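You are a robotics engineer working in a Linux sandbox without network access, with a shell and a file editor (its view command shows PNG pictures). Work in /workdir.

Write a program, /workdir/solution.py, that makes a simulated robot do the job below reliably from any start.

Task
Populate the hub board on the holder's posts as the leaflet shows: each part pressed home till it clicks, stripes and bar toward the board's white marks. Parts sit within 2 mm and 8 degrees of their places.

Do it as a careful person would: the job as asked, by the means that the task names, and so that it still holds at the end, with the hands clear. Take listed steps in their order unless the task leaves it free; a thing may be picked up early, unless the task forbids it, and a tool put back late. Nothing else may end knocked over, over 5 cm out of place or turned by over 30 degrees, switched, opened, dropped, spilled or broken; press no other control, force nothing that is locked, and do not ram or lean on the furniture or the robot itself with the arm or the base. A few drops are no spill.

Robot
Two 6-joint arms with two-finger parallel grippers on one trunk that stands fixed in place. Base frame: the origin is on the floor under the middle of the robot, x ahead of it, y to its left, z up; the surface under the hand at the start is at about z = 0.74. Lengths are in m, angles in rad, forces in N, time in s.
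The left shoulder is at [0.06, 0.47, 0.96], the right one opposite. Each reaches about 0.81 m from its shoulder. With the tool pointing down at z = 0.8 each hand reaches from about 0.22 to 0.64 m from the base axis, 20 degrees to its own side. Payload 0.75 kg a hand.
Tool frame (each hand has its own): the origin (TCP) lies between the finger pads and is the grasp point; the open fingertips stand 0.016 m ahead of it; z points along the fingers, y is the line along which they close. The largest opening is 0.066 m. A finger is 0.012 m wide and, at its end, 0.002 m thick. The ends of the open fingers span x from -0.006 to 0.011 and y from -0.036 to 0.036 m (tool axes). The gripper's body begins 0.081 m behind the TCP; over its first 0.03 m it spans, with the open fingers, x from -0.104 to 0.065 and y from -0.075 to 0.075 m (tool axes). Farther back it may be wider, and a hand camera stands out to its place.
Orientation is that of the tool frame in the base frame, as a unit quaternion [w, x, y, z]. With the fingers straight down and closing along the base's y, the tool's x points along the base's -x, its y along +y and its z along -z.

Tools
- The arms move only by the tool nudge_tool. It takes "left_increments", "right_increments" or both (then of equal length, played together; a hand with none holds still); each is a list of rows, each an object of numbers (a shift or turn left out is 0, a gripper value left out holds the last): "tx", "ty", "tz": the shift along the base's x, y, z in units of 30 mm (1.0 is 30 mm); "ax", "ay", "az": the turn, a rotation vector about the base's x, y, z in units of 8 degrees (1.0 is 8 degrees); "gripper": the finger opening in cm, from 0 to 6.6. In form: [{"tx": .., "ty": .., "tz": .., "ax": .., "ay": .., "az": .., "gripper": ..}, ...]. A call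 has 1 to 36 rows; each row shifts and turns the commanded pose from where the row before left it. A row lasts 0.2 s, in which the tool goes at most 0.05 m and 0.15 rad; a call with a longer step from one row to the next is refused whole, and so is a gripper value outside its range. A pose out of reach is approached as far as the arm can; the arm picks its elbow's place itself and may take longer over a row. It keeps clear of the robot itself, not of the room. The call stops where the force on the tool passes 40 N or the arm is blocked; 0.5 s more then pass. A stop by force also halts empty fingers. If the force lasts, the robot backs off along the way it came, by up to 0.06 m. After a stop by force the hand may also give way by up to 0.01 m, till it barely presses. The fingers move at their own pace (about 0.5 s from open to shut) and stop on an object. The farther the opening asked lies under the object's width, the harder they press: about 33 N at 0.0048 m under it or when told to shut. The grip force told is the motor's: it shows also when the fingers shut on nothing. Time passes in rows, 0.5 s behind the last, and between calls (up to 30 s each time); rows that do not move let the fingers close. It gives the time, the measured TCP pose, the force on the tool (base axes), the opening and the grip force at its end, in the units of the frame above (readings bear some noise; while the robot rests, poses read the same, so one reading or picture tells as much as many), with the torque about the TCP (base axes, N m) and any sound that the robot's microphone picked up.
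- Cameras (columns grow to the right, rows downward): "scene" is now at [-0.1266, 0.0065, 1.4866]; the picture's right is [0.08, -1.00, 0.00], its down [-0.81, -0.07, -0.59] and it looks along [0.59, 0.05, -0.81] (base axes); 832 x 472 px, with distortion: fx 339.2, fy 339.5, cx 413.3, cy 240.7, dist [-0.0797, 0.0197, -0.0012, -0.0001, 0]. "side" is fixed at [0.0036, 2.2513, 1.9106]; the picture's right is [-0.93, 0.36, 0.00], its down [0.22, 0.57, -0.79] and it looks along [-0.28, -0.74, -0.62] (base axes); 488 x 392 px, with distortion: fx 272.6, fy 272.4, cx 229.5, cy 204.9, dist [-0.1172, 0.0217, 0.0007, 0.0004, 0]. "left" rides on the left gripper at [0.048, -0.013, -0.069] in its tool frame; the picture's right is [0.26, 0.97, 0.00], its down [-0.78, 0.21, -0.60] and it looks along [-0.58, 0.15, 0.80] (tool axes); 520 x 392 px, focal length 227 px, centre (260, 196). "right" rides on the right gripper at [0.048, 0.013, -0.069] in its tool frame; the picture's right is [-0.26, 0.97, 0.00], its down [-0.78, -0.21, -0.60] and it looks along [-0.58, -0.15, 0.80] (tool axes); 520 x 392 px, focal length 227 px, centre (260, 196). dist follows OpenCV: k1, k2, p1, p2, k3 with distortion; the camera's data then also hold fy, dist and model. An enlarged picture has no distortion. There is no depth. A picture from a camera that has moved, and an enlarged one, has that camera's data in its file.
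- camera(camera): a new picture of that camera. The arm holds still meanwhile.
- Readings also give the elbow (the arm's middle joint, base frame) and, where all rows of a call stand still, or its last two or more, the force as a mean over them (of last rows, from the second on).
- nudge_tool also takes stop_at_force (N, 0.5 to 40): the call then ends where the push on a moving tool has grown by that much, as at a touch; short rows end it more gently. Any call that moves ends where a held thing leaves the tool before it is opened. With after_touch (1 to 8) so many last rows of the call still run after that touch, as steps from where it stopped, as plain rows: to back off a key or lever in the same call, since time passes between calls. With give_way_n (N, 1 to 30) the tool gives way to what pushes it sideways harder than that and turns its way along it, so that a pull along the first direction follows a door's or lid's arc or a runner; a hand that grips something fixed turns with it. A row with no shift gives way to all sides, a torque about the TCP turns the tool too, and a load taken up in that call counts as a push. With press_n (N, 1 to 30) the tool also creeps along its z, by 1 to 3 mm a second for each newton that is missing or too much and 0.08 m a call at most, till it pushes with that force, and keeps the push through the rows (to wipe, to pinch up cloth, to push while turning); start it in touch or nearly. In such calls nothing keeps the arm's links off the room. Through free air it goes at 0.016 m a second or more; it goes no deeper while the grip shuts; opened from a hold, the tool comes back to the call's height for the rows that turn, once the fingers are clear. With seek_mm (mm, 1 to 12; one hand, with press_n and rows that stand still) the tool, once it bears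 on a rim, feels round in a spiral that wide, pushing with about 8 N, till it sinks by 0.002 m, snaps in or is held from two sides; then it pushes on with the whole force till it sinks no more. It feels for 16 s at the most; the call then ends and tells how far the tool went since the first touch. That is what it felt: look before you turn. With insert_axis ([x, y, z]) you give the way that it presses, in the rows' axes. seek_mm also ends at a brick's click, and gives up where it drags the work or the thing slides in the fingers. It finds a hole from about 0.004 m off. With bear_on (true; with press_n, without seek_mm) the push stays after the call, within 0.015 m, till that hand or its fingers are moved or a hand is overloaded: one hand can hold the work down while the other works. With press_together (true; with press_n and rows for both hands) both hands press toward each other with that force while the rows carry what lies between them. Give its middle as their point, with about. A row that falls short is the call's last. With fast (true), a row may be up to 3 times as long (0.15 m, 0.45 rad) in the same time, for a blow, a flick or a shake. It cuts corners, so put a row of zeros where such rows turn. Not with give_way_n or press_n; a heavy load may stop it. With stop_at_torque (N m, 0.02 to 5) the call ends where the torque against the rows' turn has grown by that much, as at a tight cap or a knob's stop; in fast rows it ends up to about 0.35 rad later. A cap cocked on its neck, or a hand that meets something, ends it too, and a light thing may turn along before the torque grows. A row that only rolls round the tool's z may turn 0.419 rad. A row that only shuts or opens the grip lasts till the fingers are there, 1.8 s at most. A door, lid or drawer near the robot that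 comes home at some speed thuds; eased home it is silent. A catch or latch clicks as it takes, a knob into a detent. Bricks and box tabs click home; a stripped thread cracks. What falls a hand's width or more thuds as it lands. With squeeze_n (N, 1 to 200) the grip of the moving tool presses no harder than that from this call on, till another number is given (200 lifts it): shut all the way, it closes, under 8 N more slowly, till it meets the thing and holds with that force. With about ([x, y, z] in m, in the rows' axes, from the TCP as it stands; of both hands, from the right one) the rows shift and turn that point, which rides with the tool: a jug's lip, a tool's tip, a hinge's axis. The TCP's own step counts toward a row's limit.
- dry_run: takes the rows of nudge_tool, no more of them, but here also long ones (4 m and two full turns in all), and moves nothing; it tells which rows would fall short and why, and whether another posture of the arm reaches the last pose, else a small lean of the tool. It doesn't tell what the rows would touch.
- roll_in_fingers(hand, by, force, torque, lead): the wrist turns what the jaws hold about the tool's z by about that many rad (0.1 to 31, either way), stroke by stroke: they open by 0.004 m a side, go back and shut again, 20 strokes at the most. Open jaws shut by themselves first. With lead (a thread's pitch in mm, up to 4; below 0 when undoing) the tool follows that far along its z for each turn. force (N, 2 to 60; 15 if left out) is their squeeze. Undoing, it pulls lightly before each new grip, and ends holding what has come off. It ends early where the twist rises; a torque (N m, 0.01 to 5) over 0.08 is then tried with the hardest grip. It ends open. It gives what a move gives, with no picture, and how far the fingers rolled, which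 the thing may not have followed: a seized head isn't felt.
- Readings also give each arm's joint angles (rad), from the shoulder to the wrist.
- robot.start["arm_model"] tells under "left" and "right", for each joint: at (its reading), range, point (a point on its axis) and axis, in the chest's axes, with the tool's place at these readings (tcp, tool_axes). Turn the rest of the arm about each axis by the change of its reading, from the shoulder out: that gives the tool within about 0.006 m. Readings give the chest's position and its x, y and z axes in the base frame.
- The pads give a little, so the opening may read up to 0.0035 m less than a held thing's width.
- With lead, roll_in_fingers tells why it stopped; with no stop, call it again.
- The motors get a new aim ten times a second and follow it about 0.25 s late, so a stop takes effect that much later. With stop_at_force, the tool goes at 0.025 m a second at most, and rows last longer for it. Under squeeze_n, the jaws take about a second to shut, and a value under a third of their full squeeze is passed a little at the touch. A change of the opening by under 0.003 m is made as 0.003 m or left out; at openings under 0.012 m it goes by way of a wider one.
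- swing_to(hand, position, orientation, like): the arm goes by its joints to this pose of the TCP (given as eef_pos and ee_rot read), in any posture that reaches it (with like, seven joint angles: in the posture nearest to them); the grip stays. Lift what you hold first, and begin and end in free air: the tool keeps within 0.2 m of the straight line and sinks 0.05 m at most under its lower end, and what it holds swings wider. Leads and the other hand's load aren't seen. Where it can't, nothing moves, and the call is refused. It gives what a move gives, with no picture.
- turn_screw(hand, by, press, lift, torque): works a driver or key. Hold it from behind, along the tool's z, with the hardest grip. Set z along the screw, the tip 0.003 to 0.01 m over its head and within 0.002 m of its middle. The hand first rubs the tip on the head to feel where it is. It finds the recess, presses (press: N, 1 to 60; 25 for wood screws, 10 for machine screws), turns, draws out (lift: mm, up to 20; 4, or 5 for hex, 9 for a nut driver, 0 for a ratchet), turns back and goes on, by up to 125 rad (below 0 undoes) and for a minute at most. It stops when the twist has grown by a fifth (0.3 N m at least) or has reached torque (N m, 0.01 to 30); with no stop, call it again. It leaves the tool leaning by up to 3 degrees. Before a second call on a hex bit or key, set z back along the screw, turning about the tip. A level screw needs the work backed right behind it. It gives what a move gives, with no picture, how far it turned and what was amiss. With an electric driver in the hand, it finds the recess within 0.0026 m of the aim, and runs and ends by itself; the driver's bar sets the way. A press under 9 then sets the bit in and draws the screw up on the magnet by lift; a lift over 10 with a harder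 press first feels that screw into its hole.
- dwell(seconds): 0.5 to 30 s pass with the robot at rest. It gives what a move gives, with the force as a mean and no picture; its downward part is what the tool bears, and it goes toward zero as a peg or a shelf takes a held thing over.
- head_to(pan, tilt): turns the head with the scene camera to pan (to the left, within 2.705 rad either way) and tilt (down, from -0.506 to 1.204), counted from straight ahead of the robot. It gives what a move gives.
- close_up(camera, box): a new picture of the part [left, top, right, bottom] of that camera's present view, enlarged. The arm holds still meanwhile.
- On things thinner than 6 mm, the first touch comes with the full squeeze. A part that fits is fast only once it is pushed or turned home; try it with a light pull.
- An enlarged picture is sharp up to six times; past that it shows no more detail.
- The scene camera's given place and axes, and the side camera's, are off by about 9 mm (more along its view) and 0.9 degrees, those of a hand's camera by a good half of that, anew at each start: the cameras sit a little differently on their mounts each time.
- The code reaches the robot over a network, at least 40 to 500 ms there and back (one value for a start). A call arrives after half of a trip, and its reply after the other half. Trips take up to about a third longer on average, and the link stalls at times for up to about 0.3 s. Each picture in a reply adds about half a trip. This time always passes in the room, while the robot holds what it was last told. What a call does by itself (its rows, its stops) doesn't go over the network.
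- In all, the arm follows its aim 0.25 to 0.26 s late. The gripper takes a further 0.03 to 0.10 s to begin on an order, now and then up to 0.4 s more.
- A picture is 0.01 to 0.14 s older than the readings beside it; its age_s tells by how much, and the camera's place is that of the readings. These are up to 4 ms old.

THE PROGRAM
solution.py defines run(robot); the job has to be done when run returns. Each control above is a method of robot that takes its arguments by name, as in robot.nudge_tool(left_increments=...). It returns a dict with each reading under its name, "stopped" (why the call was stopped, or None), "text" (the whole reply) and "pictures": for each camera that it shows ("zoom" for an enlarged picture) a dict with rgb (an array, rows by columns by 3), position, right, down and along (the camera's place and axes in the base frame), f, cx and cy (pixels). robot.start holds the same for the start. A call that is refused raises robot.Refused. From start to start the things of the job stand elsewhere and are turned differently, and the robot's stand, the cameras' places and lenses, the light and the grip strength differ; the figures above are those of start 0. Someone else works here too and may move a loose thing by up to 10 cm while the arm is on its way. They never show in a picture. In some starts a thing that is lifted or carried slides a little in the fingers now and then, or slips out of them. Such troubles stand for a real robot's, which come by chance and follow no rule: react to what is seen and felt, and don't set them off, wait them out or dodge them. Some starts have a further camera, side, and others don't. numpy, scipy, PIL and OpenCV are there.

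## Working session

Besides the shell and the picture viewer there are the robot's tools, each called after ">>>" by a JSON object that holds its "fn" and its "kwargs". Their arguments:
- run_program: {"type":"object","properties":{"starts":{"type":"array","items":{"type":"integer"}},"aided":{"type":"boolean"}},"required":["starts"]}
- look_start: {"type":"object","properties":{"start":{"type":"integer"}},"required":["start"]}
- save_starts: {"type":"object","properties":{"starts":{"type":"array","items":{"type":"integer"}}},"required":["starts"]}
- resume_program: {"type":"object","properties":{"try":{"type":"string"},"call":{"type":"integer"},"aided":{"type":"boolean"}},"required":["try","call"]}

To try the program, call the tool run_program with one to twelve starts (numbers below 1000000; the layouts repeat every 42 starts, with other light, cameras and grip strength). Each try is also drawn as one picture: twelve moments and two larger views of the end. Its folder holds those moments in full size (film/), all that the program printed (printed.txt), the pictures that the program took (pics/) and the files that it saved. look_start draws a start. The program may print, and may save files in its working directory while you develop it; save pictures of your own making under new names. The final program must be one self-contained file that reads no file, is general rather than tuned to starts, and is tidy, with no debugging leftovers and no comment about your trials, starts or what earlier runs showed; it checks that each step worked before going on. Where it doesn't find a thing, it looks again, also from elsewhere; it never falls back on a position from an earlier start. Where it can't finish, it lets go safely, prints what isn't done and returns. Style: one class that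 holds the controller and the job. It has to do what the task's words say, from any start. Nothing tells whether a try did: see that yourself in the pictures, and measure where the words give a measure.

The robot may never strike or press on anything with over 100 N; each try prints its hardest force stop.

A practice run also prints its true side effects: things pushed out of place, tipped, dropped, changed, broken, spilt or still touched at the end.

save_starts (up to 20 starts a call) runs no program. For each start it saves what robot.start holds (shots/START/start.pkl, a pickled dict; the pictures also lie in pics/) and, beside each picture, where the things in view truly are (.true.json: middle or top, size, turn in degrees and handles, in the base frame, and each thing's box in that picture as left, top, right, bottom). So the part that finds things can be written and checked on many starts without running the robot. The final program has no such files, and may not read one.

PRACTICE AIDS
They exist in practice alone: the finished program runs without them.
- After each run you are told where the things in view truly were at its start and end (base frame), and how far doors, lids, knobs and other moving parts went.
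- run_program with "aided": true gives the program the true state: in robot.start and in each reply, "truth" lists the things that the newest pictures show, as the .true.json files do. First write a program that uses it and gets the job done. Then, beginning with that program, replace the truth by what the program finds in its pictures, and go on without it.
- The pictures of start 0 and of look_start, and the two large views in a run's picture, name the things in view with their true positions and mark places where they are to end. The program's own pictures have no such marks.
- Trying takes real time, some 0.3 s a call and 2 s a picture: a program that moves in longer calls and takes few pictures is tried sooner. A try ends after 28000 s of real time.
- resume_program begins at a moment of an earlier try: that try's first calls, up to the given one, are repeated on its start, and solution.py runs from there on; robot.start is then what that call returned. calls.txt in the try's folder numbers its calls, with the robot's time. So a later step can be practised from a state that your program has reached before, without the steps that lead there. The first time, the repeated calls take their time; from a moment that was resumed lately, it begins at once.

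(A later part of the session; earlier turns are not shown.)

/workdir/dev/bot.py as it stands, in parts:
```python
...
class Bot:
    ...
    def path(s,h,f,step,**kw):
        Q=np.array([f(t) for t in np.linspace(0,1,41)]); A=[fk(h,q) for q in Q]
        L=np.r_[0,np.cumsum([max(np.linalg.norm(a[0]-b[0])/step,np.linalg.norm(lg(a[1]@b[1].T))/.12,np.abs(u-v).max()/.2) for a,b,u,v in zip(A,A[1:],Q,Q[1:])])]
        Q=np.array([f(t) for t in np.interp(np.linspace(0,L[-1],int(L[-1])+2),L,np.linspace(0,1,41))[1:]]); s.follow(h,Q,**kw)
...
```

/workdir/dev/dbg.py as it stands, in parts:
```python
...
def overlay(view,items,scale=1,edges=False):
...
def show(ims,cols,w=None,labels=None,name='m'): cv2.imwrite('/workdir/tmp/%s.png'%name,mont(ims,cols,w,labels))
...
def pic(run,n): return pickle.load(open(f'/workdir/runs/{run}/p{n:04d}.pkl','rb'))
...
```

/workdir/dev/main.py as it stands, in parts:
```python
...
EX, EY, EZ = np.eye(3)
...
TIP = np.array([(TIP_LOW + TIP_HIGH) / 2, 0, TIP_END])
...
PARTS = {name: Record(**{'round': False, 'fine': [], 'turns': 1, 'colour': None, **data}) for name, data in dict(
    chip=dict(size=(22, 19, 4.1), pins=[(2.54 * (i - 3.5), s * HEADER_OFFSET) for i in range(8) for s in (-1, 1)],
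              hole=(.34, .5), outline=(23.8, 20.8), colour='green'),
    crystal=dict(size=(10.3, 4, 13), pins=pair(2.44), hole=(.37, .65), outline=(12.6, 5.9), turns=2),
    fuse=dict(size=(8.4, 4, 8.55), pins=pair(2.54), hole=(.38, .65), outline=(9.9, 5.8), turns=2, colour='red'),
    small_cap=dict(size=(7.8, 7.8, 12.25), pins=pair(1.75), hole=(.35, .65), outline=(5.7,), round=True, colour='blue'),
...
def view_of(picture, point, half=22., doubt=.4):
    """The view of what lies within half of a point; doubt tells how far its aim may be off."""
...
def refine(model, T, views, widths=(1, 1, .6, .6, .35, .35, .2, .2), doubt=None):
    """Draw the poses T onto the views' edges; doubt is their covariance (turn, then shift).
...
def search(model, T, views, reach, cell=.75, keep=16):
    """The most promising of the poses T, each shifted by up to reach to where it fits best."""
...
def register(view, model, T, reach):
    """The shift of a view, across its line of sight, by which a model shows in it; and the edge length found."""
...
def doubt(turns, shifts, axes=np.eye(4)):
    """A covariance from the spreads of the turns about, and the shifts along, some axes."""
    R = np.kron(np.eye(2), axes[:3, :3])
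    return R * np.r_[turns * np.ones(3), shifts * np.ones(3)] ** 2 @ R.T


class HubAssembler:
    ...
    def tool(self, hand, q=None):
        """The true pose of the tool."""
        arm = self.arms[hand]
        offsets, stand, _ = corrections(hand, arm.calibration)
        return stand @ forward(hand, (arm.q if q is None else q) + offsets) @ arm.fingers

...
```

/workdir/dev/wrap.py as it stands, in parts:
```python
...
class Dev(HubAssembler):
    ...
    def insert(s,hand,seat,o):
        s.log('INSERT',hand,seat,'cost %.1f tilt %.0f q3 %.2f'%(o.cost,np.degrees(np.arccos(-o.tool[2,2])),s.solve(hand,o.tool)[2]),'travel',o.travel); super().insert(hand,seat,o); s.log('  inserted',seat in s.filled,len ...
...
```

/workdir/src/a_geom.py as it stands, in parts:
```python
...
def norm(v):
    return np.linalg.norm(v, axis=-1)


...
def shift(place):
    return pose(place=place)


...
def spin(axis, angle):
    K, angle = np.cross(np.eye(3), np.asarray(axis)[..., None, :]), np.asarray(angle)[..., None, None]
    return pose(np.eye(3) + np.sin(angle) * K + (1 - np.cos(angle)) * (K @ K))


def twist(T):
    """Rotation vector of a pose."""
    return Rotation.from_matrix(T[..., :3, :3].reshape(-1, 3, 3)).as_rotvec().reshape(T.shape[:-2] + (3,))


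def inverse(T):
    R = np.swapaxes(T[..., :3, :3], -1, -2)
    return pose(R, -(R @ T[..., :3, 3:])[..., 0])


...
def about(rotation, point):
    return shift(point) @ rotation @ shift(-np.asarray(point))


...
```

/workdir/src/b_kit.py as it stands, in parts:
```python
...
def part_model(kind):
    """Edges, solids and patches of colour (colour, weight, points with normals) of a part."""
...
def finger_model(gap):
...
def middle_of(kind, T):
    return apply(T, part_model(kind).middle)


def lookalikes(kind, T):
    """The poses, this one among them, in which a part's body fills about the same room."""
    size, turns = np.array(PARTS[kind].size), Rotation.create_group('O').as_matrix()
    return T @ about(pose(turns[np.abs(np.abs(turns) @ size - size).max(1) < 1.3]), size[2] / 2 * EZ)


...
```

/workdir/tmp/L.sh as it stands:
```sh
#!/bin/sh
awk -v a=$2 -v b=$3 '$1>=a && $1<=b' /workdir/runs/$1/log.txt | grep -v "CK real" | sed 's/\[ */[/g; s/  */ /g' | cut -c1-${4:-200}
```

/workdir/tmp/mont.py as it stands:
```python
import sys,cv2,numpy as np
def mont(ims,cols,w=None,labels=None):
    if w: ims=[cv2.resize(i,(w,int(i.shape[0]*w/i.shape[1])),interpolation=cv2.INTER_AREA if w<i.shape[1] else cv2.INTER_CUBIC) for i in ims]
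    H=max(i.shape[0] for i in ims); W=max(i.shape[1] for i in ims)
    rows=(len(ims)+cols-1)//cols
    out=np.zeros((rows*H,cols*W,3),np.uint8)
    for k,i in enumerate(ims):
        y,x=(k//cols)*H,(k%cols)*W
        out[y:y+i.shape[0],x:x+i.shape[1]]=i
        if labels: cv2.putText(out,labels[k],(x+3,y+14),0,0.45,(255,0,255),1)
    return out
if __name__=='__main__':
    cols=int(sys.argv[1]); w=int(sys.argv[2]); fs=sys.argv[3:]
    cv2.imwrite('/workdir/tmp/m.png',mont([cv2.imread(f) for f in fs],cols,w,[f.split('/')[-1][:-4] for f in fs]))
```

```bash
cd /workdir && cat > tmp/y3.py <<'E'
import sys,re; sys.path.insert(0,'/workdir/dev')
from dbg import *
def cases(prefix,tag=' holdB'):
    for f in sorted(glob.glob('/workdir/runs/%s*/log.txt'%prefix)):
        R=f.split('/')[-2]
        for l in open(f):
            if tag in l and 'views 2' in l:
                n=int(l.split()[0]); yield R,n,l
if __name__=='__main__':
  for R,n,l in cases(sys.argv[1]):
    own,w=pic(R,n),pic(R,n-1); hand=own.hand; tool,gap,part=own.tools[hand]
    point=middle_of(part.kind,tool@part.hold); w.screens=own.screens; v=view_of(w,point,25)
    r=[register(v,finger_model(gap),tool,k) for k in (3,6)]
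    rot=re.search(r'rot \[(.*?)\]',l)[1]
    print(R[9:],n,part.kind,'share',l.split('share')[1][:5],'rot %.2f'%norm(np.array(rot.split(),float)),*['%s %.0f'%(o.round(1),f) for o,f in r])
E
python3 tmp/y3.py 042
```

```text
45 895 coil share  0.63 rot 0.11 [-0.1 -0.1 -0.1] 12 [-0.1 -0.1 -0.1] 15
45 916 coil share  0.75 rot 0.02 [ 0.  -0.1 -0.1] 5 [-0.  -0.1 -0.1] 6
45 1043 jack share  0.63 rot 0.08 [ 0.3  0.1 -0.3] 5 [ 0.3  0.1 -0.2] 7
45 1113 host share  0.71 rot 0.03 [ 0.   0.  -0.3] 4 [-0.  -0.  -0.3] 5
45 1183 usb share  0.69 rot 0.04 [ 0.1 -0.1 -0.5] 10 [-0.4 -0.  -0.5] 13
45 1253 usb share  0.71 rot 0.02 [-0.3  0.1 -0.2] 11 [-0.1  0.   0.1] 13
45 1357 usb share  0.71 rot 0.01 [ 0.5  0.1 -0.9] 11 [0.4 0.4 0.5] 13
45 1413 usb share  0.67 rot 0.05 [0.1 0.2 0.3] 4 [0.1 0.2 0.1] 5
45 1561 usb share  0.66 rot 0.02 [ 0.5 -0.2 -0.3] 4 [ 0.4 -0.2 -0.2] 6
45 1634 usb share  0.60 rot 0.29 [ 0.2  0.1 -0. ] 6 [ 0.2  0.1 -0. ] 8
45 1715 usb share  0.71 rot 0.02 [ 0.7  0.3 -0.3] 5 [ 0.6  0.3 -0.3] 6
45 1796 usb share  0.65 rot 0.28 [ 0.4  0.1 -0.4] 6 [ 0.4  0.1 -0.5] 9
49 1206 coil share  0.66 rot 1.69 [-0.3  0.1 -0.5] 9 [-0.3  0.1 -0.5] 11
49 1302 host share  0.82 rot 0.00 [-0.2  0.3 -0.6] 3 [-0.2  0.3 -0.6] 5
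49 1362 jack share  0.62 rot 1.59 [ 0.3 -0.1  0. ] 13 [ 0.1 -0.  -0.1] 9
49 1390 jack share  0.65 rot 1.59 [-0.1  0.1 -0.4] 11 [-0.1  0.1 -0.5] 10
49 1414 jack share  0.67 rot 1.60 [ 0.3  0.  -0.3] 14 [ 0.2  0.  -0.3] 13
49 1439 jack share  0.67 rot 1.60 [ 0.3 -0.  -0.1] 11 [ 0.2  0.  -0.1] 10
49 1468 jack share  0.61 rot 1.61 [-0.1  0.2 -0.5] 12 [-0.1  0.2 -0.6] 11
49 1493 jack share  0.69 rot 1.57 [-0.   0.  -0.3] 9 [-0.1  0.1 -0.4] 10
49 1545 usb share  0.65 rot 0.02 [ 0.1 -0.1 -0.7] 12 [ 0.1 -0.1 -0.8] 15
49 1600 usb share  0.67 rot 0.04 [-0.6  0.2 -0.3] 15 [-0.6  0.2 -0.4] 17
49 1658 usb share  0.71 rot 0.02 [-0.1  0.1  0.2] 10 [-0.1  0.1  0.2] 13
49 1739 usb share  0.74 rot 0.02 [-0.4  0.  -1.8] 16 [-0.4  0.  -1.4] 23
51 1764 coil share  0.66 rot 0.02 [ 0.3 -0.1 -0.1] 10 [ 0.2 -0.1 -0.1] 14
51 1874 coil share  0.67 rot 0.10 [0.1 0.  0.1] 10 [ 0.  -0.  -0.1] 12
51 1918 coil share  0.68 rot 3.08 [-0.5  0.1 -0.2] 12 [-0.4  0.1 -0.3] 13
51 1932 coil share  0.67 rot 0.05 [ 0.2 -0.  -0.2] 7 [ 0.2 -0.  -0.3] 9
51 1954 coil share  0.65 rot 0.06 [-0.  -0.1 -0.4] 14 [-0.1 -0.1 -0.5] 17
51 2099 jack share  0.66 rot 0.05 [-0.  -0.   0.1] 4 [-0.  -0.   0.1] 5
51 2157 host share  0.71 rot 0.02 [-0.1 -0.   0.2] 6 [-0.1 -0.   0.3] 8
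51 2225 usb share  0.70 rot 0.04 [0.1 0.  0.4] 13 [0.1 0.  0.4] 12
51 2279 usb share  0.64 rot 0.01 [ 0.5 -0.1  0.5] 14 [-0.   0.   0.1] 10
51 2357 usb share  0.69 rot 0.05 [ 0.3 -0.  -0.2] 10 [ 0.3 -0.  -0.2] 12
51 2519 usb share  0.63 rot 0.04 [-0.1 -0.2 -0.4] 11 [-0.3  0.1  0.2] 12
63 2060 coil share  0.72 rot 0.06 [ 0.2  0.  -0.3] 9 [ 0.2  0.1 -0.4] 11
63 2113 host share  0.75 rot 0.00 [-0.1  0.1 -0.5] 5 [-0.1  0.1 -0.5] 7
63 2179 jack share  0.59 rot 1.58 [0.2 0.1 0.2] 9 [0.2 0.  0.1] 11
63 2219 jack share  0.67 rot 1.58 [ 0.3 -0.1 -0.4] 9 [ 0.3 -0.1 -0.5] 11
63 2272 usb share  0.62 rot 0.10 [0.3 0.  0.8] 14 [0.3 0.  0.7] 14
63 2324 usb share  0.69 rot 0.02 [ 0.7 -0.1  0.5] 12 [ 0.7 -0.1  0.5] 14
63 2384 usb share  0.69 rot 0.03 [ 0.1  0.  -0.2] 13 [-0.1  0.2 -0.7] 8
63 2467 usb share  0.69 rot 0.01 [ 0.3 -0.   0.3] 15 [ 0.3 -0.   0.2] 15
76 1128 coil share  0.67 rot 0.05 [-1.   0.1  0.1] 15 [-1.1  0.1  0. ] 19
76 1161 coil share  0.64 rot 0.01 [-1.  -1.   0.6] 10 [-1.  -1.   0.6] 12
76 1185 coil share  0.74 rot 0.03 [ 1.3 -0.1 -0.6] 12 [ 1.3 -0.2 -0.5] 15
76 1532 jack share  0.69 rot 0.01 [ 1.4 -0.1 -0.4] 15 [ 1.5 -0.2 -0.5] 18
76 1608 host share  0.71 rot 0.27 [ 0.8  1.  -0.2] 12 [ 0.8  1.  -0.1] 14
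76 1665 usb share  0.71 rot 0.01 [1.6 0.3 0.1] 11 [ 1.6  0.3 -0.1] 11
76 1736 usb share  0.66 rot 0.04 [1.3 0.3 0.1] 3 [1.4 0.4 0.2] 5
76 1793 usb share  0.70 rot 0.01 [-0.2 -0.1  0.8] 9 [-0.2 -0.1  0.6] 10
76 1905 usb share  0.68 rot 0.02 [1.  0.5 0.1] 21 [1.  0.5 0.1] 25
```

```bash
cd /workdir && cat > tmp/y4.py <<'E'
from y3 import *
ims=[];lab=[]
for a in sys.argv[1:]:
    R,n=a.split(':'); R='042_start'+R; n=int(n)
    own,w=pic(R,n),pic(R,n-1); hand=own.hand; tool,gap,part=own.tools[hand]; kind=part.kind
    point=middle_of(kind,tool@part.hold); w.screens=own.screens
    o,f=register(view_of(w,point,25),finger_model(gap),tool,3); w.camera=shift(-o)@w.camera
    views=[view_of(own,point,25,.1),view_of(w,point,25,.5)]; model=part_model(kind)
    near=about(spin(EY,np.arange(-.72,.73,.08)),TIP-3*EZ)@part.hold
    T=np.concatenate([[tool@part.hold],search(model,tool@near,views,4,keep=8)])
    fits=refine(model,np.concatenate([T,*lookalikes(kind,T[:2,None])]),views,doubt=doubt([.06,.2,.06],[1.5,.4,1.5],tool))
    seen=set()
    for f in fits:
        k=round(twist(inverse(tool@part.hold)@f.pose)[2]/1.57)
        if k not in seen and len(seen)<2:
            seen.add(k); print(a,k,'score %.1f share %.2f len %.0f'%(f.score,f.share,f.length),twist(inverse(tool@part.hold)@f.pose),middle_of(kind,inverse(tool)@f.pose))
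            ims.append(np.vstack([overlay(v,[(model,f.pose)],2)[150:550,150:550] for v in views])); lab.append('%s %d'%(a,k))
show(ims,6,None,lab)
E
cd tmp; python3 y4.py 49:1362 49:1390 63:2179
```

```text
49:1362 -1 score 91.7 share 0.65 len 173 [ 0.24 -0.22 -1.55] [ 4.33 -0.44 18.24]
49:1362 1 score 88.3 share 0.60 len 189 [-0.22 -0.24  1.56] [ 4.34 -0.43 18.19]
49:1390 -1 score 81.1 share 0.64 len 165 [ 0.28 -0.21 -1.55] [ 0.66 -0.2  19.11]
49:1390 1 score 77.1 share 0.58 len 182 [-0.21 -0.28  1.57] [ 0.69 -0.18 19.07]
63:2179 -1 score 89.2 share 0.60 len 200 [-0.01  0.03 -1.59] [10.14 -0.14 18.33]
63:2179 0 score 79.6 share 0.58 len 184 [ 0.02  0.03 -0.01] [10.1  -0.09 18.65]
```

View /workdir/tmp/m.png

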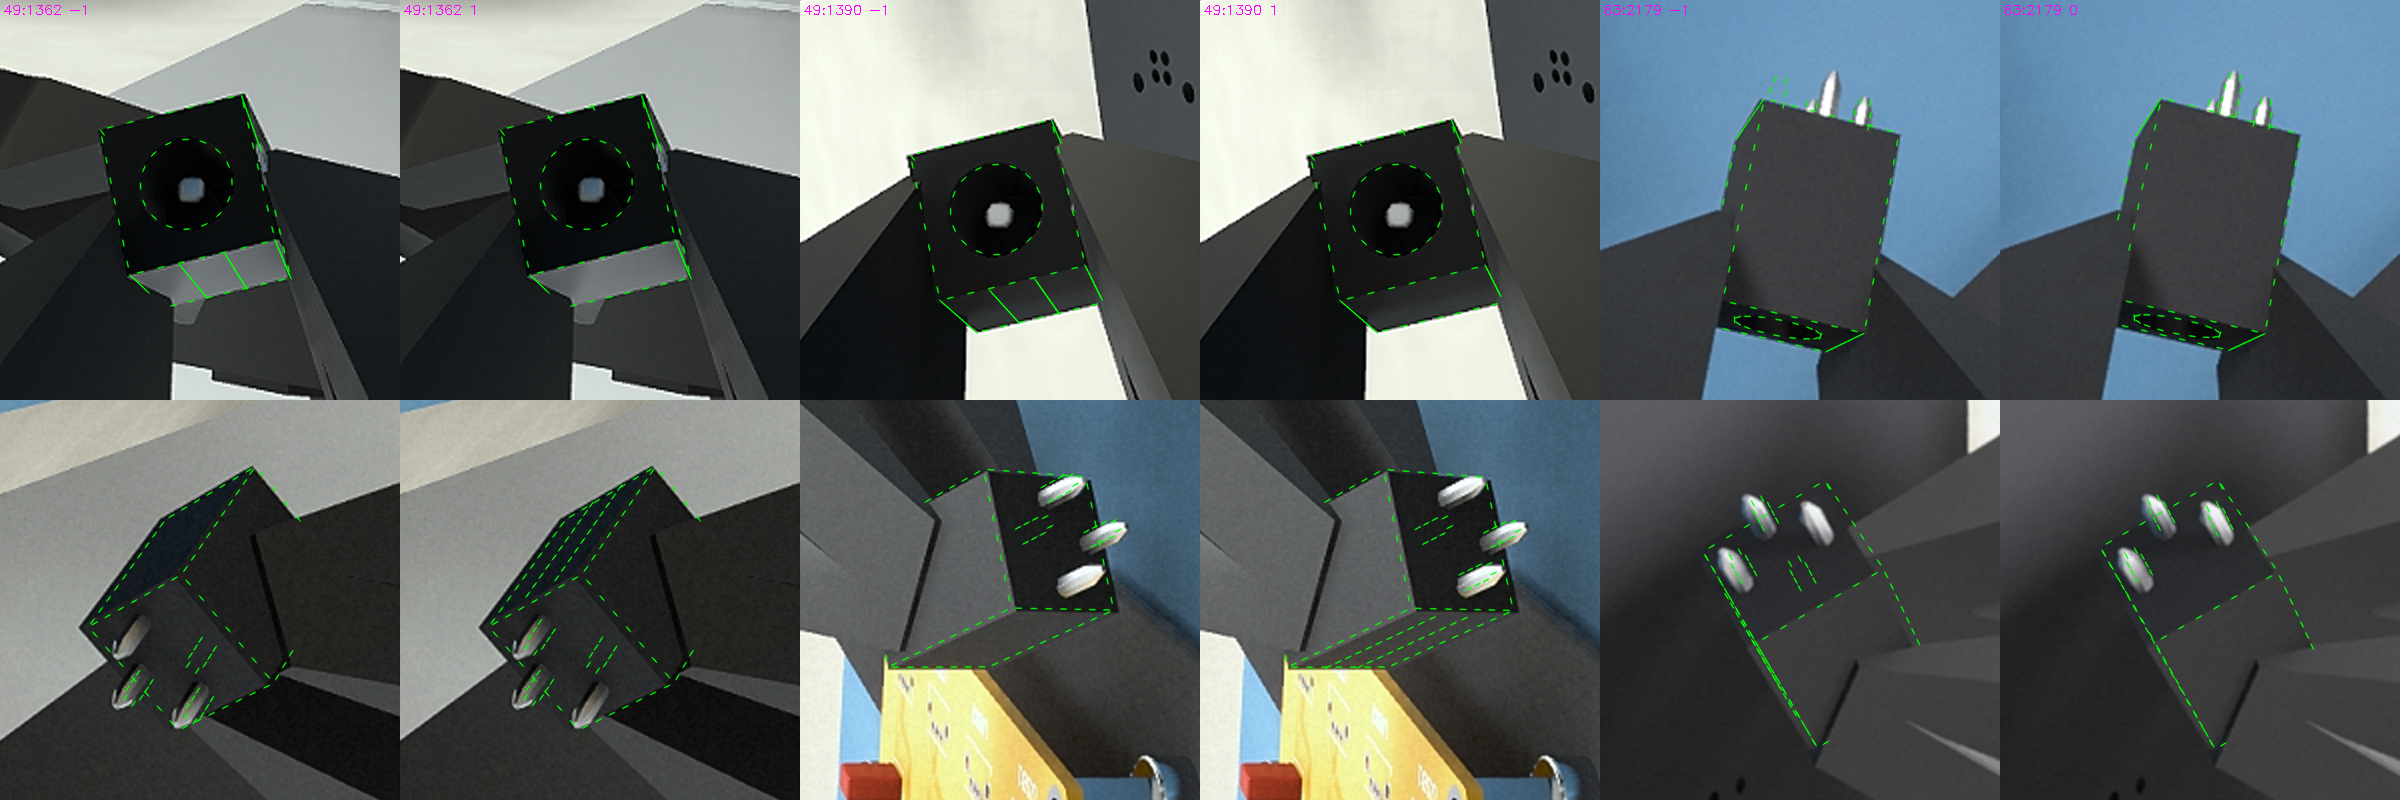

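```bash
cd /workdir && cat > tmp/y5.py <<'E'
from y3 import *
import main
kind=sys.argv[1]; C=[]
for R,n,l in cases('042'):
    if ' '+kind+' ' not in l: continue
    own,w=pic(R,n),pic(R,n-1); hand=own.hand; tool,gap,part=own.tools[hand]
    point=middle_of(kind,tool@part.hold); w.screens=own.screens
    o,f=register(view_of(w,point,25),finger_model(gap),tool,3); w.camera=shift(-o)@w.camera
    views=[view_of(own,point,25,.1),view_of(w,point,25,.5)]; model=part_model(kind)
    near=about(spin(EY,np.arange(-.72,.73,.08)),TIP-3*EZ)@part.hold
    T=np.concatenate([[tool@part.hold],search(model,tool@near,views,4,keep=8)])
    f=refine(model,T,views,doubt=doubt([.06,.2,.06],[1.5,.4,1.5],tool))[0]
    C.append((f.pose,views,tool)); print(R,n,'gap %.1f'%gap,part.hold[1,:3].round(1),'%.1f %.2f'%(f.score,f.share))
C=C[:12]
P=PARTS[kind]; s0=P.size; h0=P.hole
def total():
    part_model.cache_clear(); m=part_model(kind)
    return np.mean([refine(m,T[None],v,doubt=doubt([.06,.2,.06],[1.5,.4,1.5],t))[0].score for T,v,t in C])
for i in range(3):
    r=[]
    for d in np.arange(-.6,.9,.2):
        s=list(P.size); keep=s[i]; s[i]+=d; P.size=tuple(s); r.append((total(),s[i])); s[i]=keep; P.size=tuple(s)
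    print(i,' '.join('%.1f:%.1f'%(b,a) for a,b in r)); s[i]=max(r)[1]; P.size=tuple(s)
r=[]
for d in np.arange(-.1,.3,.05): P.hole=(h0[0]+d,h0[1]); r.append((total(),P.hole[0]))
print('pin',' '.join('%.2f:%.1f'%(b,a) for a,b in r))
E
cd tmp; python3 y5.py jack; python3 y5.py host;  python3 y5.py usb | tail -4
```

```text
042_start45 1043 gap 8.7 [ 1. -0. -0.] 78.0 0.62
042_start49 1362 gap 8.8 [-0.  1.  0.] 85.5 0.63
042_start49 1390 gap 8.8 [-0.   1.   0.1] 65.0 0.58
042_start49 1414 gap 8.8 [-0.   1.   0.1] 78.1 0.62
042_start49 1439 gap 8.8 [-0.   1.   0.1] 82.6 0.64
042_start49 1468 gap 8.8 [-0.   1.   0.1] 75.1 0.60
042_start49 1493 gap 8.8 [0. 1. 0.] 76.9 0.59
042_start51 2099 gap 8.8 [1.  0.  0.1] 90.7 0.69
042_start63 2179 gap 8.9 [0. 1. 0.] 79.6 0.58
042_start63 2219 gap 8.9 [-1.  0. -0.] 93.5 0.66
042_start76 1532 gap 8.9 [0. 1. 0.] 100.1 0.69
0 9.0:65.4 9.2:70.6 9.4:76.2 9.6:84.0 9.8:92.2 10.0:96.7 10.2:94.8 10.4:87.2
1 9.4:85.9 9.6:90.3 9.8:94.4 10.0:96.7 10.2:93.4 10.4:87.0 10.6:81.6 10.8:76.5
2 13.5:91.9 13.7:94.2 13.9:95.9 14.1:96.7 14.3:96.3 14.5:95.0 14.7:92.4 14.9:90.6
pin 0.47:94.9 0.52:95.9 0.57:96.7 0.62:97.8 0.67:98.5 0.72:98.6 0.77:98.3 0.82:97.2
042_start45 1113 gap 10.6 [1. 0. 0.] 79.3 0.70
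042_start49 1302 gap 10.8 [-1. -0.  0.] 118.8 0.81
042_start51 2157 gap 9.8 [-0.  1.  0.] 75.0 0.71
042_start63 2113 gap 10.8 [ 1. -0. -0.] 93.4 0.74
042_start76 1608 gap 9.6 [ 0. -1.  0.] 80.4 0.71
0 11.4:72.2 11.6:78.9 11.8:85.7 12.0:89.6 12.2:87.9 12.4:80.5 12.6:70.9 12.8:62.5
1 10.2:82.0 10.4:83.2 10.6:85.4 10.8:89.6 11.0:89.6 11.2:85.7 11.4:79.1 11.6:74.0
2 15.0:83.1 15.2:85.2 15.4:87.7 15.6:89.6 15.8:89.1 16.0:87.7 16.2:85.6 16.4:81.8
pin 0.48:88.3 0.53:89.1 0.58:89.6 0.63:89.9 0.68:89.9 0.73:89.4 0.78:88.4 0.83:87.4
0 13.7:63.0 13.8:67.7 14.1:71.7 14.2:73.6 14.4:71.3 14.7:67.3 14.8:63.9 15.1:58.6
1 5.6:62.8 5.8:68.2 6.0:71.5 6.2:73.6 6.4:68.9 6.6:60.9 6.8:53.3 7.0:47.6
2 13.9:67.7 14.1:71.5 14.3:73.6 14.5:73.6 14.7:72.5 14.9:69.8 15.1:66.3 15.3:63.3
pin 0.45:72.5 0.50:73.2 0.55:73.6 0.60:73.6 0.65:73.5 0.70:73.2 0.75:72.7 0.80:71.8
```

```bash
cd /workdir && for r in 73 70 63 49 76; do echo "== $r"; n=$(grep "STAGE ('crystal" runs/042_start$r/log.txt | cut -d' ' -f1); tmp/L.sh 042_start$r $n $((n+110)) 170 | grep -v "last fit\|examine.*None\|board d" | awk '/INSERT/{print; exit} {print}' | head -24; done
```

```text
== 73
346 t852 inserted True 1
346 t852 STAGE ('crystal', 0, 16) {'usb': 1}
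346 t852 PICK left crystal [495. 231. 752.] cost 12.3 own 2.3 tilt 0 hz -0.00 w 10.3 9.0 bite [14.12 0.5 ]
350 t860 settle l 1.3 -0.2,0.3,0.1
351 t862 settle l 0.9 -0.3,-0.1,0.4
352 t864 closed gap 9.6 for 10.3 err [0.57 -0.04 -0.57] [-0. 0. 0.]
354 t867 hold l crystal True views 1 share 0.63 len 76 d [0.11 0.88 -0.75] rot [-0.04 0.03 0.03] mid [9.81 0.87 14.86] gap 9.9 bite [14.97 0.51]
354 t867 PUT left
358 t888 settle l 1.5 -0.7,1.6,-0.8 -1.5,1.4,-2.9 0.9,-0.8,0.9
365 t900 examine [367. 14. 752.] crystal [366.6 12.3 752. ] [0. -1. -0.] beside 0.03 crystal:35/0.69 crystal:35/0.69
365 t900 PICK right crystal [367. 12. 752.] cost 9.0 own 3.8 tilt 0 hz -0.00 w 10.3 9.0 bite [11.03 0.5 ]
374 t927 settle r 1.3 -2.0,-0.5,-2.3 1.6,1.5,1.6 -1.5,-1.7,-3.3 0.7,1.9,0.5 0.9,1.3,1.4
379 t939 settle r 0.9 -0.9,0.8,0.5 -1.4,-1.7,0.4 1.6,1.1,0.5 0.5,1.5,0.3 -1.0,0.2,0.4
380 t941 closed gap 10.2 for 10.3 err [2.12 2.48 -3.36] [-0. 0. -0.]
382 t943 hold r crystal True views 1 share 0.63 len 77 d [2.52 -1.08 0.16] rot [-0.04 0.06 -0.06] mid [7.82 -1.08 18.54] gap 10.2 bite [0. 0.]
382 t943 HANDOVER from right cost 2.3 offer 2.0 at [386. 31. 808.] w 4.0
389 t956 hold r crystal True views 2 share 0.67 len 134 d [0.31 0.37 -1.14] rot [0.01 -0.06 -0.01] mid [8.13 -0.71 17.4 ] gap 10.2 bite [0. 0.]
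395 t968 settle l 1.3 0.4,0.1,1.2 1.7,-1.1,0.6 1.3,0.1,1.0 1.2,-1.6,0.8 0.6,0.6,-0.5
396 t971 TEXT stopped in row 5 (right hand): the held thing left the tool; the commanded pose is now the measured one
396 t971 settle l 0.9 1.4,0.2,0.7
396 t971 closed gap 11.2 for 4.0 err [-1.25 -0.28 -0.96] [0. -0.01 -0. ]
396 t971 TROUBLE the left arm fell short: stopped in row 5 (right hand): the held thing left the tool; the commanded pose is now the measured one
405 t983 examine [364. 45. 754.] crystal [364.1 46.4 752.6] [-0.04 -1. -0.06] beside 0.02 crystal:40/0.73 crystal:39/0.72 host:13/0.37
405 t983 PICK right crystal [364. 46. 753.] cost 11.2 own 5.3 tilt 14 hz -0.17 w 10.3 9.0 bite [8.66 0.6 ]
== 70
284 t659 inserted True 1
284 t659 STAGE ('crystal', 0, 16) {}
284 t659 PICK left crystal [300. 203. 752.] cost 13.3 own 7.7 tilt 0 hz -0.00 w 10.3 3.0 bite [10.49 0.65]
289 t679 settle l 1.3 0.0,0.2,0.3
290 t680 settle l 0.9 0.1,0.3,-0.1
291 t682 closed gap 10.3 for 10.3 err [0.14 0.12 -0.02] [0. 0. -0.]
293 t684 hold l crystal True views 1 share 0.68 len 73 d [0.68 -0.14 -0.05] rot [0.04 0. -0.03] mid [6.46 -0.14 15.34] gap 10.3 bite [10.94 0.59]
293 t684 HANDOVER from left cost 2.4 offer 2.1 at [376. 12. 803.] w 4.0
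300 t698 hold l crystal True views 2 share 0.70 len 125 d [-0.02 -0.01 -0.08] rot [0.01 -0.01 0. ] mid [6.45 -0.15 15.26] gap 10.3 bite [11.85 0.55]
302 t701 settle r 1.3 0.1,0.3,-0.2
303 t703 settle r 0.9 0.5,-0.5,-0.2
304 t704 TEXT stopped in row 2 (left hand): the held thing left the tool; the commanded pose is now the measured one
304 t704 closed gap 2.7 for 4.0 err [-1.18 0.49 0.06] [-0. -0. -0.01]
304 t704 TROUBLE the right arm fell short: stopped in row 2 (left hand): the held thing left the tool; the commanded pose is now the measured one
368 t981 examine [368. -43. 754.] crystal [368.4 -41.6 752. ] [-0. 1. -0.] beside 0.04 crystal:40/0.73 crystal:39/0.73 jack:13/0.42
368 t981 PICK right crystal [368. -42. 752.] cost 8.4 own 2.7 tilt 0 hz -0.00 w 10.3 9.0 bite [11.03 0.5 ]
373 t997 settle r 1.3 -0.2,-0.6,-0.6
374 t998 settle r 0.9 0.0,0.2,0.2
375 t1000 closed gap 10.3 for 10.3 err [-0.16 0.74 -0.01] [-0.01 -0. -0. ]
377 t1003 hold r crystal True views 1 share 0.66 len 74 d [-0.02 0.04 -0.56] rot [-0. 0.03 0.04] mid [7.56 0.04 14.5 ] gap 10.3 bite [15.71 0.22]
377 t1003 HANDOVER from right cost 2.8 offer 2.2 at [328. -55. 805.] w 4.0
384 t1021 hold r crystal True views 2 share 0.75 len 124 d [-0.08 -0.01 0.14] rot [0.03 -0.02 -0. ] mid [7.48 0.03 14.63] gap 10.3 bite [15.11 0.26]
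386 t1024 settle l 1.3 -0.0,-0.5,0.2
388 t1028 settle l 0.9 0.5,0.2,1.0 0.7,0.1,-0.1
== 63
286 t740 inserted True 1
286 t740 STAGE ('crystal', 0, 16) {'crystal': 1}
358 t928 examine [548. 147. 744.] crystal [544.5 154.6 742. ] [0. -1. -0.] beside 0.07 crystal:36/0.69 crystal:36/0.69 usb:10/0.36
358 t928 PICK left crystal [545. 155. 742.] cost 21.2 own 11.2 rough tilt 13 hz 0.04 w 19.0 6.0 bite [13.78 0.12]
362 t939 settle l 1.3 0.0,0.3,0.4
366 t948 settle l 0.9 1.0,-0.1,1.3 1.0,-0.7,-0.5 0.6,-1.1,1.9 -0.5,0.3,-0.3
367 t950 closed gap 16.9 for 19.0 err [0.01 0.27 0.51] [0. -0. -0.]
368 t952 PUT left
370 t985 settle l 1.5 0.5,-0.1,0.5
377 t995 examine [348. 57. 760.] crystal [348.9 58.8 759.8] [0. 1. -0.] beside 0.03 crystal:30/0.64 crystal:29/0.63
377 t995 PICK left crystal [349. 59. 760.] cost 7.9 own 2.6 tilt 0 hz -0.00 w 10.3 9.0 bite [11.44 0.51]
381 t1006 settle l 1.3 1.0,-0.1,0.0
384 t1012 settle l 0.9 0.3,0.9,-0.4 -0.2,0.2,-0.9 -0.0,-0.4,0.1
385 t1014 closed gap 10.3 for 10.3 err [-0.86 0.21 -0.15] [-0.01 -0. -0. ]
387 t1017 hold l crystal True views 1 share 0.70 len 69 d [-0.37 0. 0.48] rot [0.05 -0. -0.01] mid [0.26 0.01 15.73] gap 10.3 bite [6.39 0.78]
387 t1017 HANDOVER from left cost 2.8 offer 2.2 at [322. -34. 806.] w 4.0
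395 t1036 hold l crystal True views 2 share 0.75 len 122 d [0.15 -0.04 -0.34] rot [-0. 0.02 0. ] mid [0.41 -0.03 15.39] gap 10.3 bite [10.36 0.62]
== 49
321 t882 inserted True 1
321 t882 STAGE ('crystal', 0, 16) {}
321 t882 PICK right crystal [598. -34. 742.] cost 36.8 own 26.8 rough tilt 34 hz -0.05 w 19.0 6.0 bite [12.15 0.02]
327 t898 settle r 1.3 1.0,1.8,3.0 0.0,0.1,-1.6 0.0,-0.8,0.1
331 t907 settle r 0.9 -0.6,-0.1,3.0 1.3,0.5,3.4 0.0,-1.3,3.0 -0.3,-0.8,3.1
332 t909 closed gap 16.4 for 19.0 err [-1.31 -0.01 -2.43] [-0. 0.01 -0. ]
333 t911 TEXT stopped in row 3 (right hand): the held thing left the tool; the commanded pose is now the measured one
333 t911 TROUBLE the right arm fell short: stopped in row 3 (right hand): the held thing left the tool; the commanded pose is now the measured one
348 t964 examine [614. -31. 744.] crystal [615.4 -23.6 742. ] [0. -1. -0.] beside 0.02 crystal:32/0.64 crystal:32/0.64 usb:-1/0.24
348 t964 PICK right crystal [615. -24. 742.] cost 34.8 own 21.8 rough tilt 42 hz 0.40 w 19.0 6.0 bite [6.57 0.28]
353 t986 settle r 1.3 -0.3,-1.0,0.0
358 t998 settle r 0.9 0.3,0.6,0.6 0.3,1.1,0.7 0.8,0.1,0.7 0.4,1.3,0.7 0.7,-0.7,0.8
361 t1004 closed gap 25.9 for 19.0 err [-25.89 0.36 -25.77] [-0. -0.01 -0.01]
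361 t1004 TROUBLE the right fingers missed
377 t1049 examine [620. -19. 744.] crystal [623.4 -12.2 742. ] [0. 1. -0.] beside 0.03 crystal:31/0.65 crystal:28/0.60 large_cap:-2/0.24
377 t1049 PICK right crystal [623. -12. 742.] cost 46.9 own 30.9 rough tilt 50 hz 0.71 w 15.0 6.0 bite [8.39 0.48]
386 t1075 settle r 1.3 1.6,1.5,0.5 1.0,-1.2,-1.5 1.0,0.3,2.4 1.4,0.2,3.5 -0.7,-0.1,-0.2
391 t1086 settle r 0.9 0.3,-0.5,0.7 0.6,-0.2,0.6 -0.6,-0.1,0.9 0.3,0.1,0.9 0.7,-0.9,0.5
392 t1088 closed gap 10.6 for 15.0 err [-0.41 -2.56 -0.61] [0. -0. -0.]
393 t1090 PUT right
395 t1115 settle r 1.5 1.0,0.8,0.5
402 t1129 examine [376. 74. 766.] crystal [375.4 82.9 766.3] [-0. -0. -1.] beside 0.08 crystal:27/0.60 crystal:27/0.60
402 t1129 PICK left crystal [375. 83. 766.] cost 5.2 own 0.8 tilt 10 hz 0.98 w 4.0 9.0 bite [24.86 1.02]
408 t1146 settle l 1.3 -0.4,-1.5,1.1 -0.0,-0.1,0.2
== 76
274 t734 inserted True 1
274 t734 STAGE ('crystal', 0, 16) {}
274 t734 PICK left crystal [348. 116. 752.] cost 11.9 own 1.9 tilt 0 hz -0.00 w 10.3 9.0 bite [20.47 0.5 ]
281 t756 settle l 1.3 1.0,-0.1,2.3 0.8,-0.7,1.0 -0.6,-0.8,-0.1
286 t769 settle l 0.9 0.3,-0.5,1.0 1.3,-0.8,-0.4 0.5,1.3,-0.5 -1.1,0.9,0.2 0.2,-0.1,0.4
287 t771 closed gap 9.6 for 10.3 err [0.25 -0.4 -0.54] [-0. 0. -0.]
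289 t773 hold l crystal True views 1 share 0.72 len 66 d [-0.74 0.28 -0.22] rot [0.01 0. 0.01] mid [0.43 0.27 15.27] gap 9.6 bite [16.21 0.61]
289 t773 PUT left
291 t791 settle l 1.5 -0.7,0.5,0.4
298 t805 examine [357. 13. 752.] crystal [357.3 13.1 752. ] [0. -1. -0.] beside 0.02 crystal:38/0.74 crystal:38/0.74
298 t805 PICK right crystal [357. 13. 752.] cost 8.5 own 3.3 tilt 0 hz -0.00 w 10.3 9.0 bite [11.03 0.5 ]
307 t832 settle r 1.3 -1.1,-2.4,-2.5 -0.2,-2.8,-1.6 0.2,1.2,1.4 1.2,2.2,0.3 -1.2,0.4,-1.0
318 t862 settle r 0.9 -0.7,0.3,-1.3 1.8,0.3,1.0 1.4,1.0,2.2 -0.4,-1.4,-1.2 1.5,1.6,1.2 -0.5,-1.6,-1.3 -0.1,1.0,1.4 1.7,0.5,0.5 0.9,-0.1,-1.3 -0.7,-2.0,-0.9 -1.2,-0.1,-1.3
319 t864 closed gap 18.9 for 10.3 err [1.49 -0.33 -34.45] [-0. 0.01 -0. ]
319 t864 TROUBLE the right hand does not get to its place
326 t876 examine [358. 15. 754.] crystal [358.8 12.5 752.7] [0.02 -1. -0.08] beside 0.03 crystal:41/0.75 crystal:40/0.76 host:19/0.50
326 t876 PICK right crystal [359. 13. 753.] cost 7.5 own 2.3 tilt 6 hz 0.17 w 10.3 9.0 bite [14.31 0.44]
334 t898 settle r 1.3 1.1,-1.9,0.7 -0.8,0.1,-0.9 0.1,1.7,0.2 0.5,-0.4,-1.3 -0.0,-0.0,-1.0
341 t917 settle r 0.9 -1.1,-1.1,-0.2 0.9,1.1,0.5 -0.3,-0.8,-1.3 0.6,-1.7,-1.2 -0.9,-0.8,-1.1 0.1,1.3,1.2 0.0,0.2,-0.3
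344 t924 closed gap 20.0 for 10.3 err [11.62 3.36 -43.77] [-0.01 0.01 0. ]
344 t924 TROUBLE the right fingers missed
350 t932 examine [361. 16. 754.] crystal [360.7 13.8 752. ] [0. -1. -0.] beside 0.02 crystal:42/0.77 crystal:40/0.74 host:21/0.44
350 t932 PICK right crystal [361. 14. 752.] cost 8.8 own 4.1 tilt 0 hz -0.00 w 10.3 9.0 bite [7.8 0.49]
356 t950 settle r 1.3 -0.5,-0.2,-1.1 -0.3,0.4,1.0 0.9,-0.9,-0.4
```

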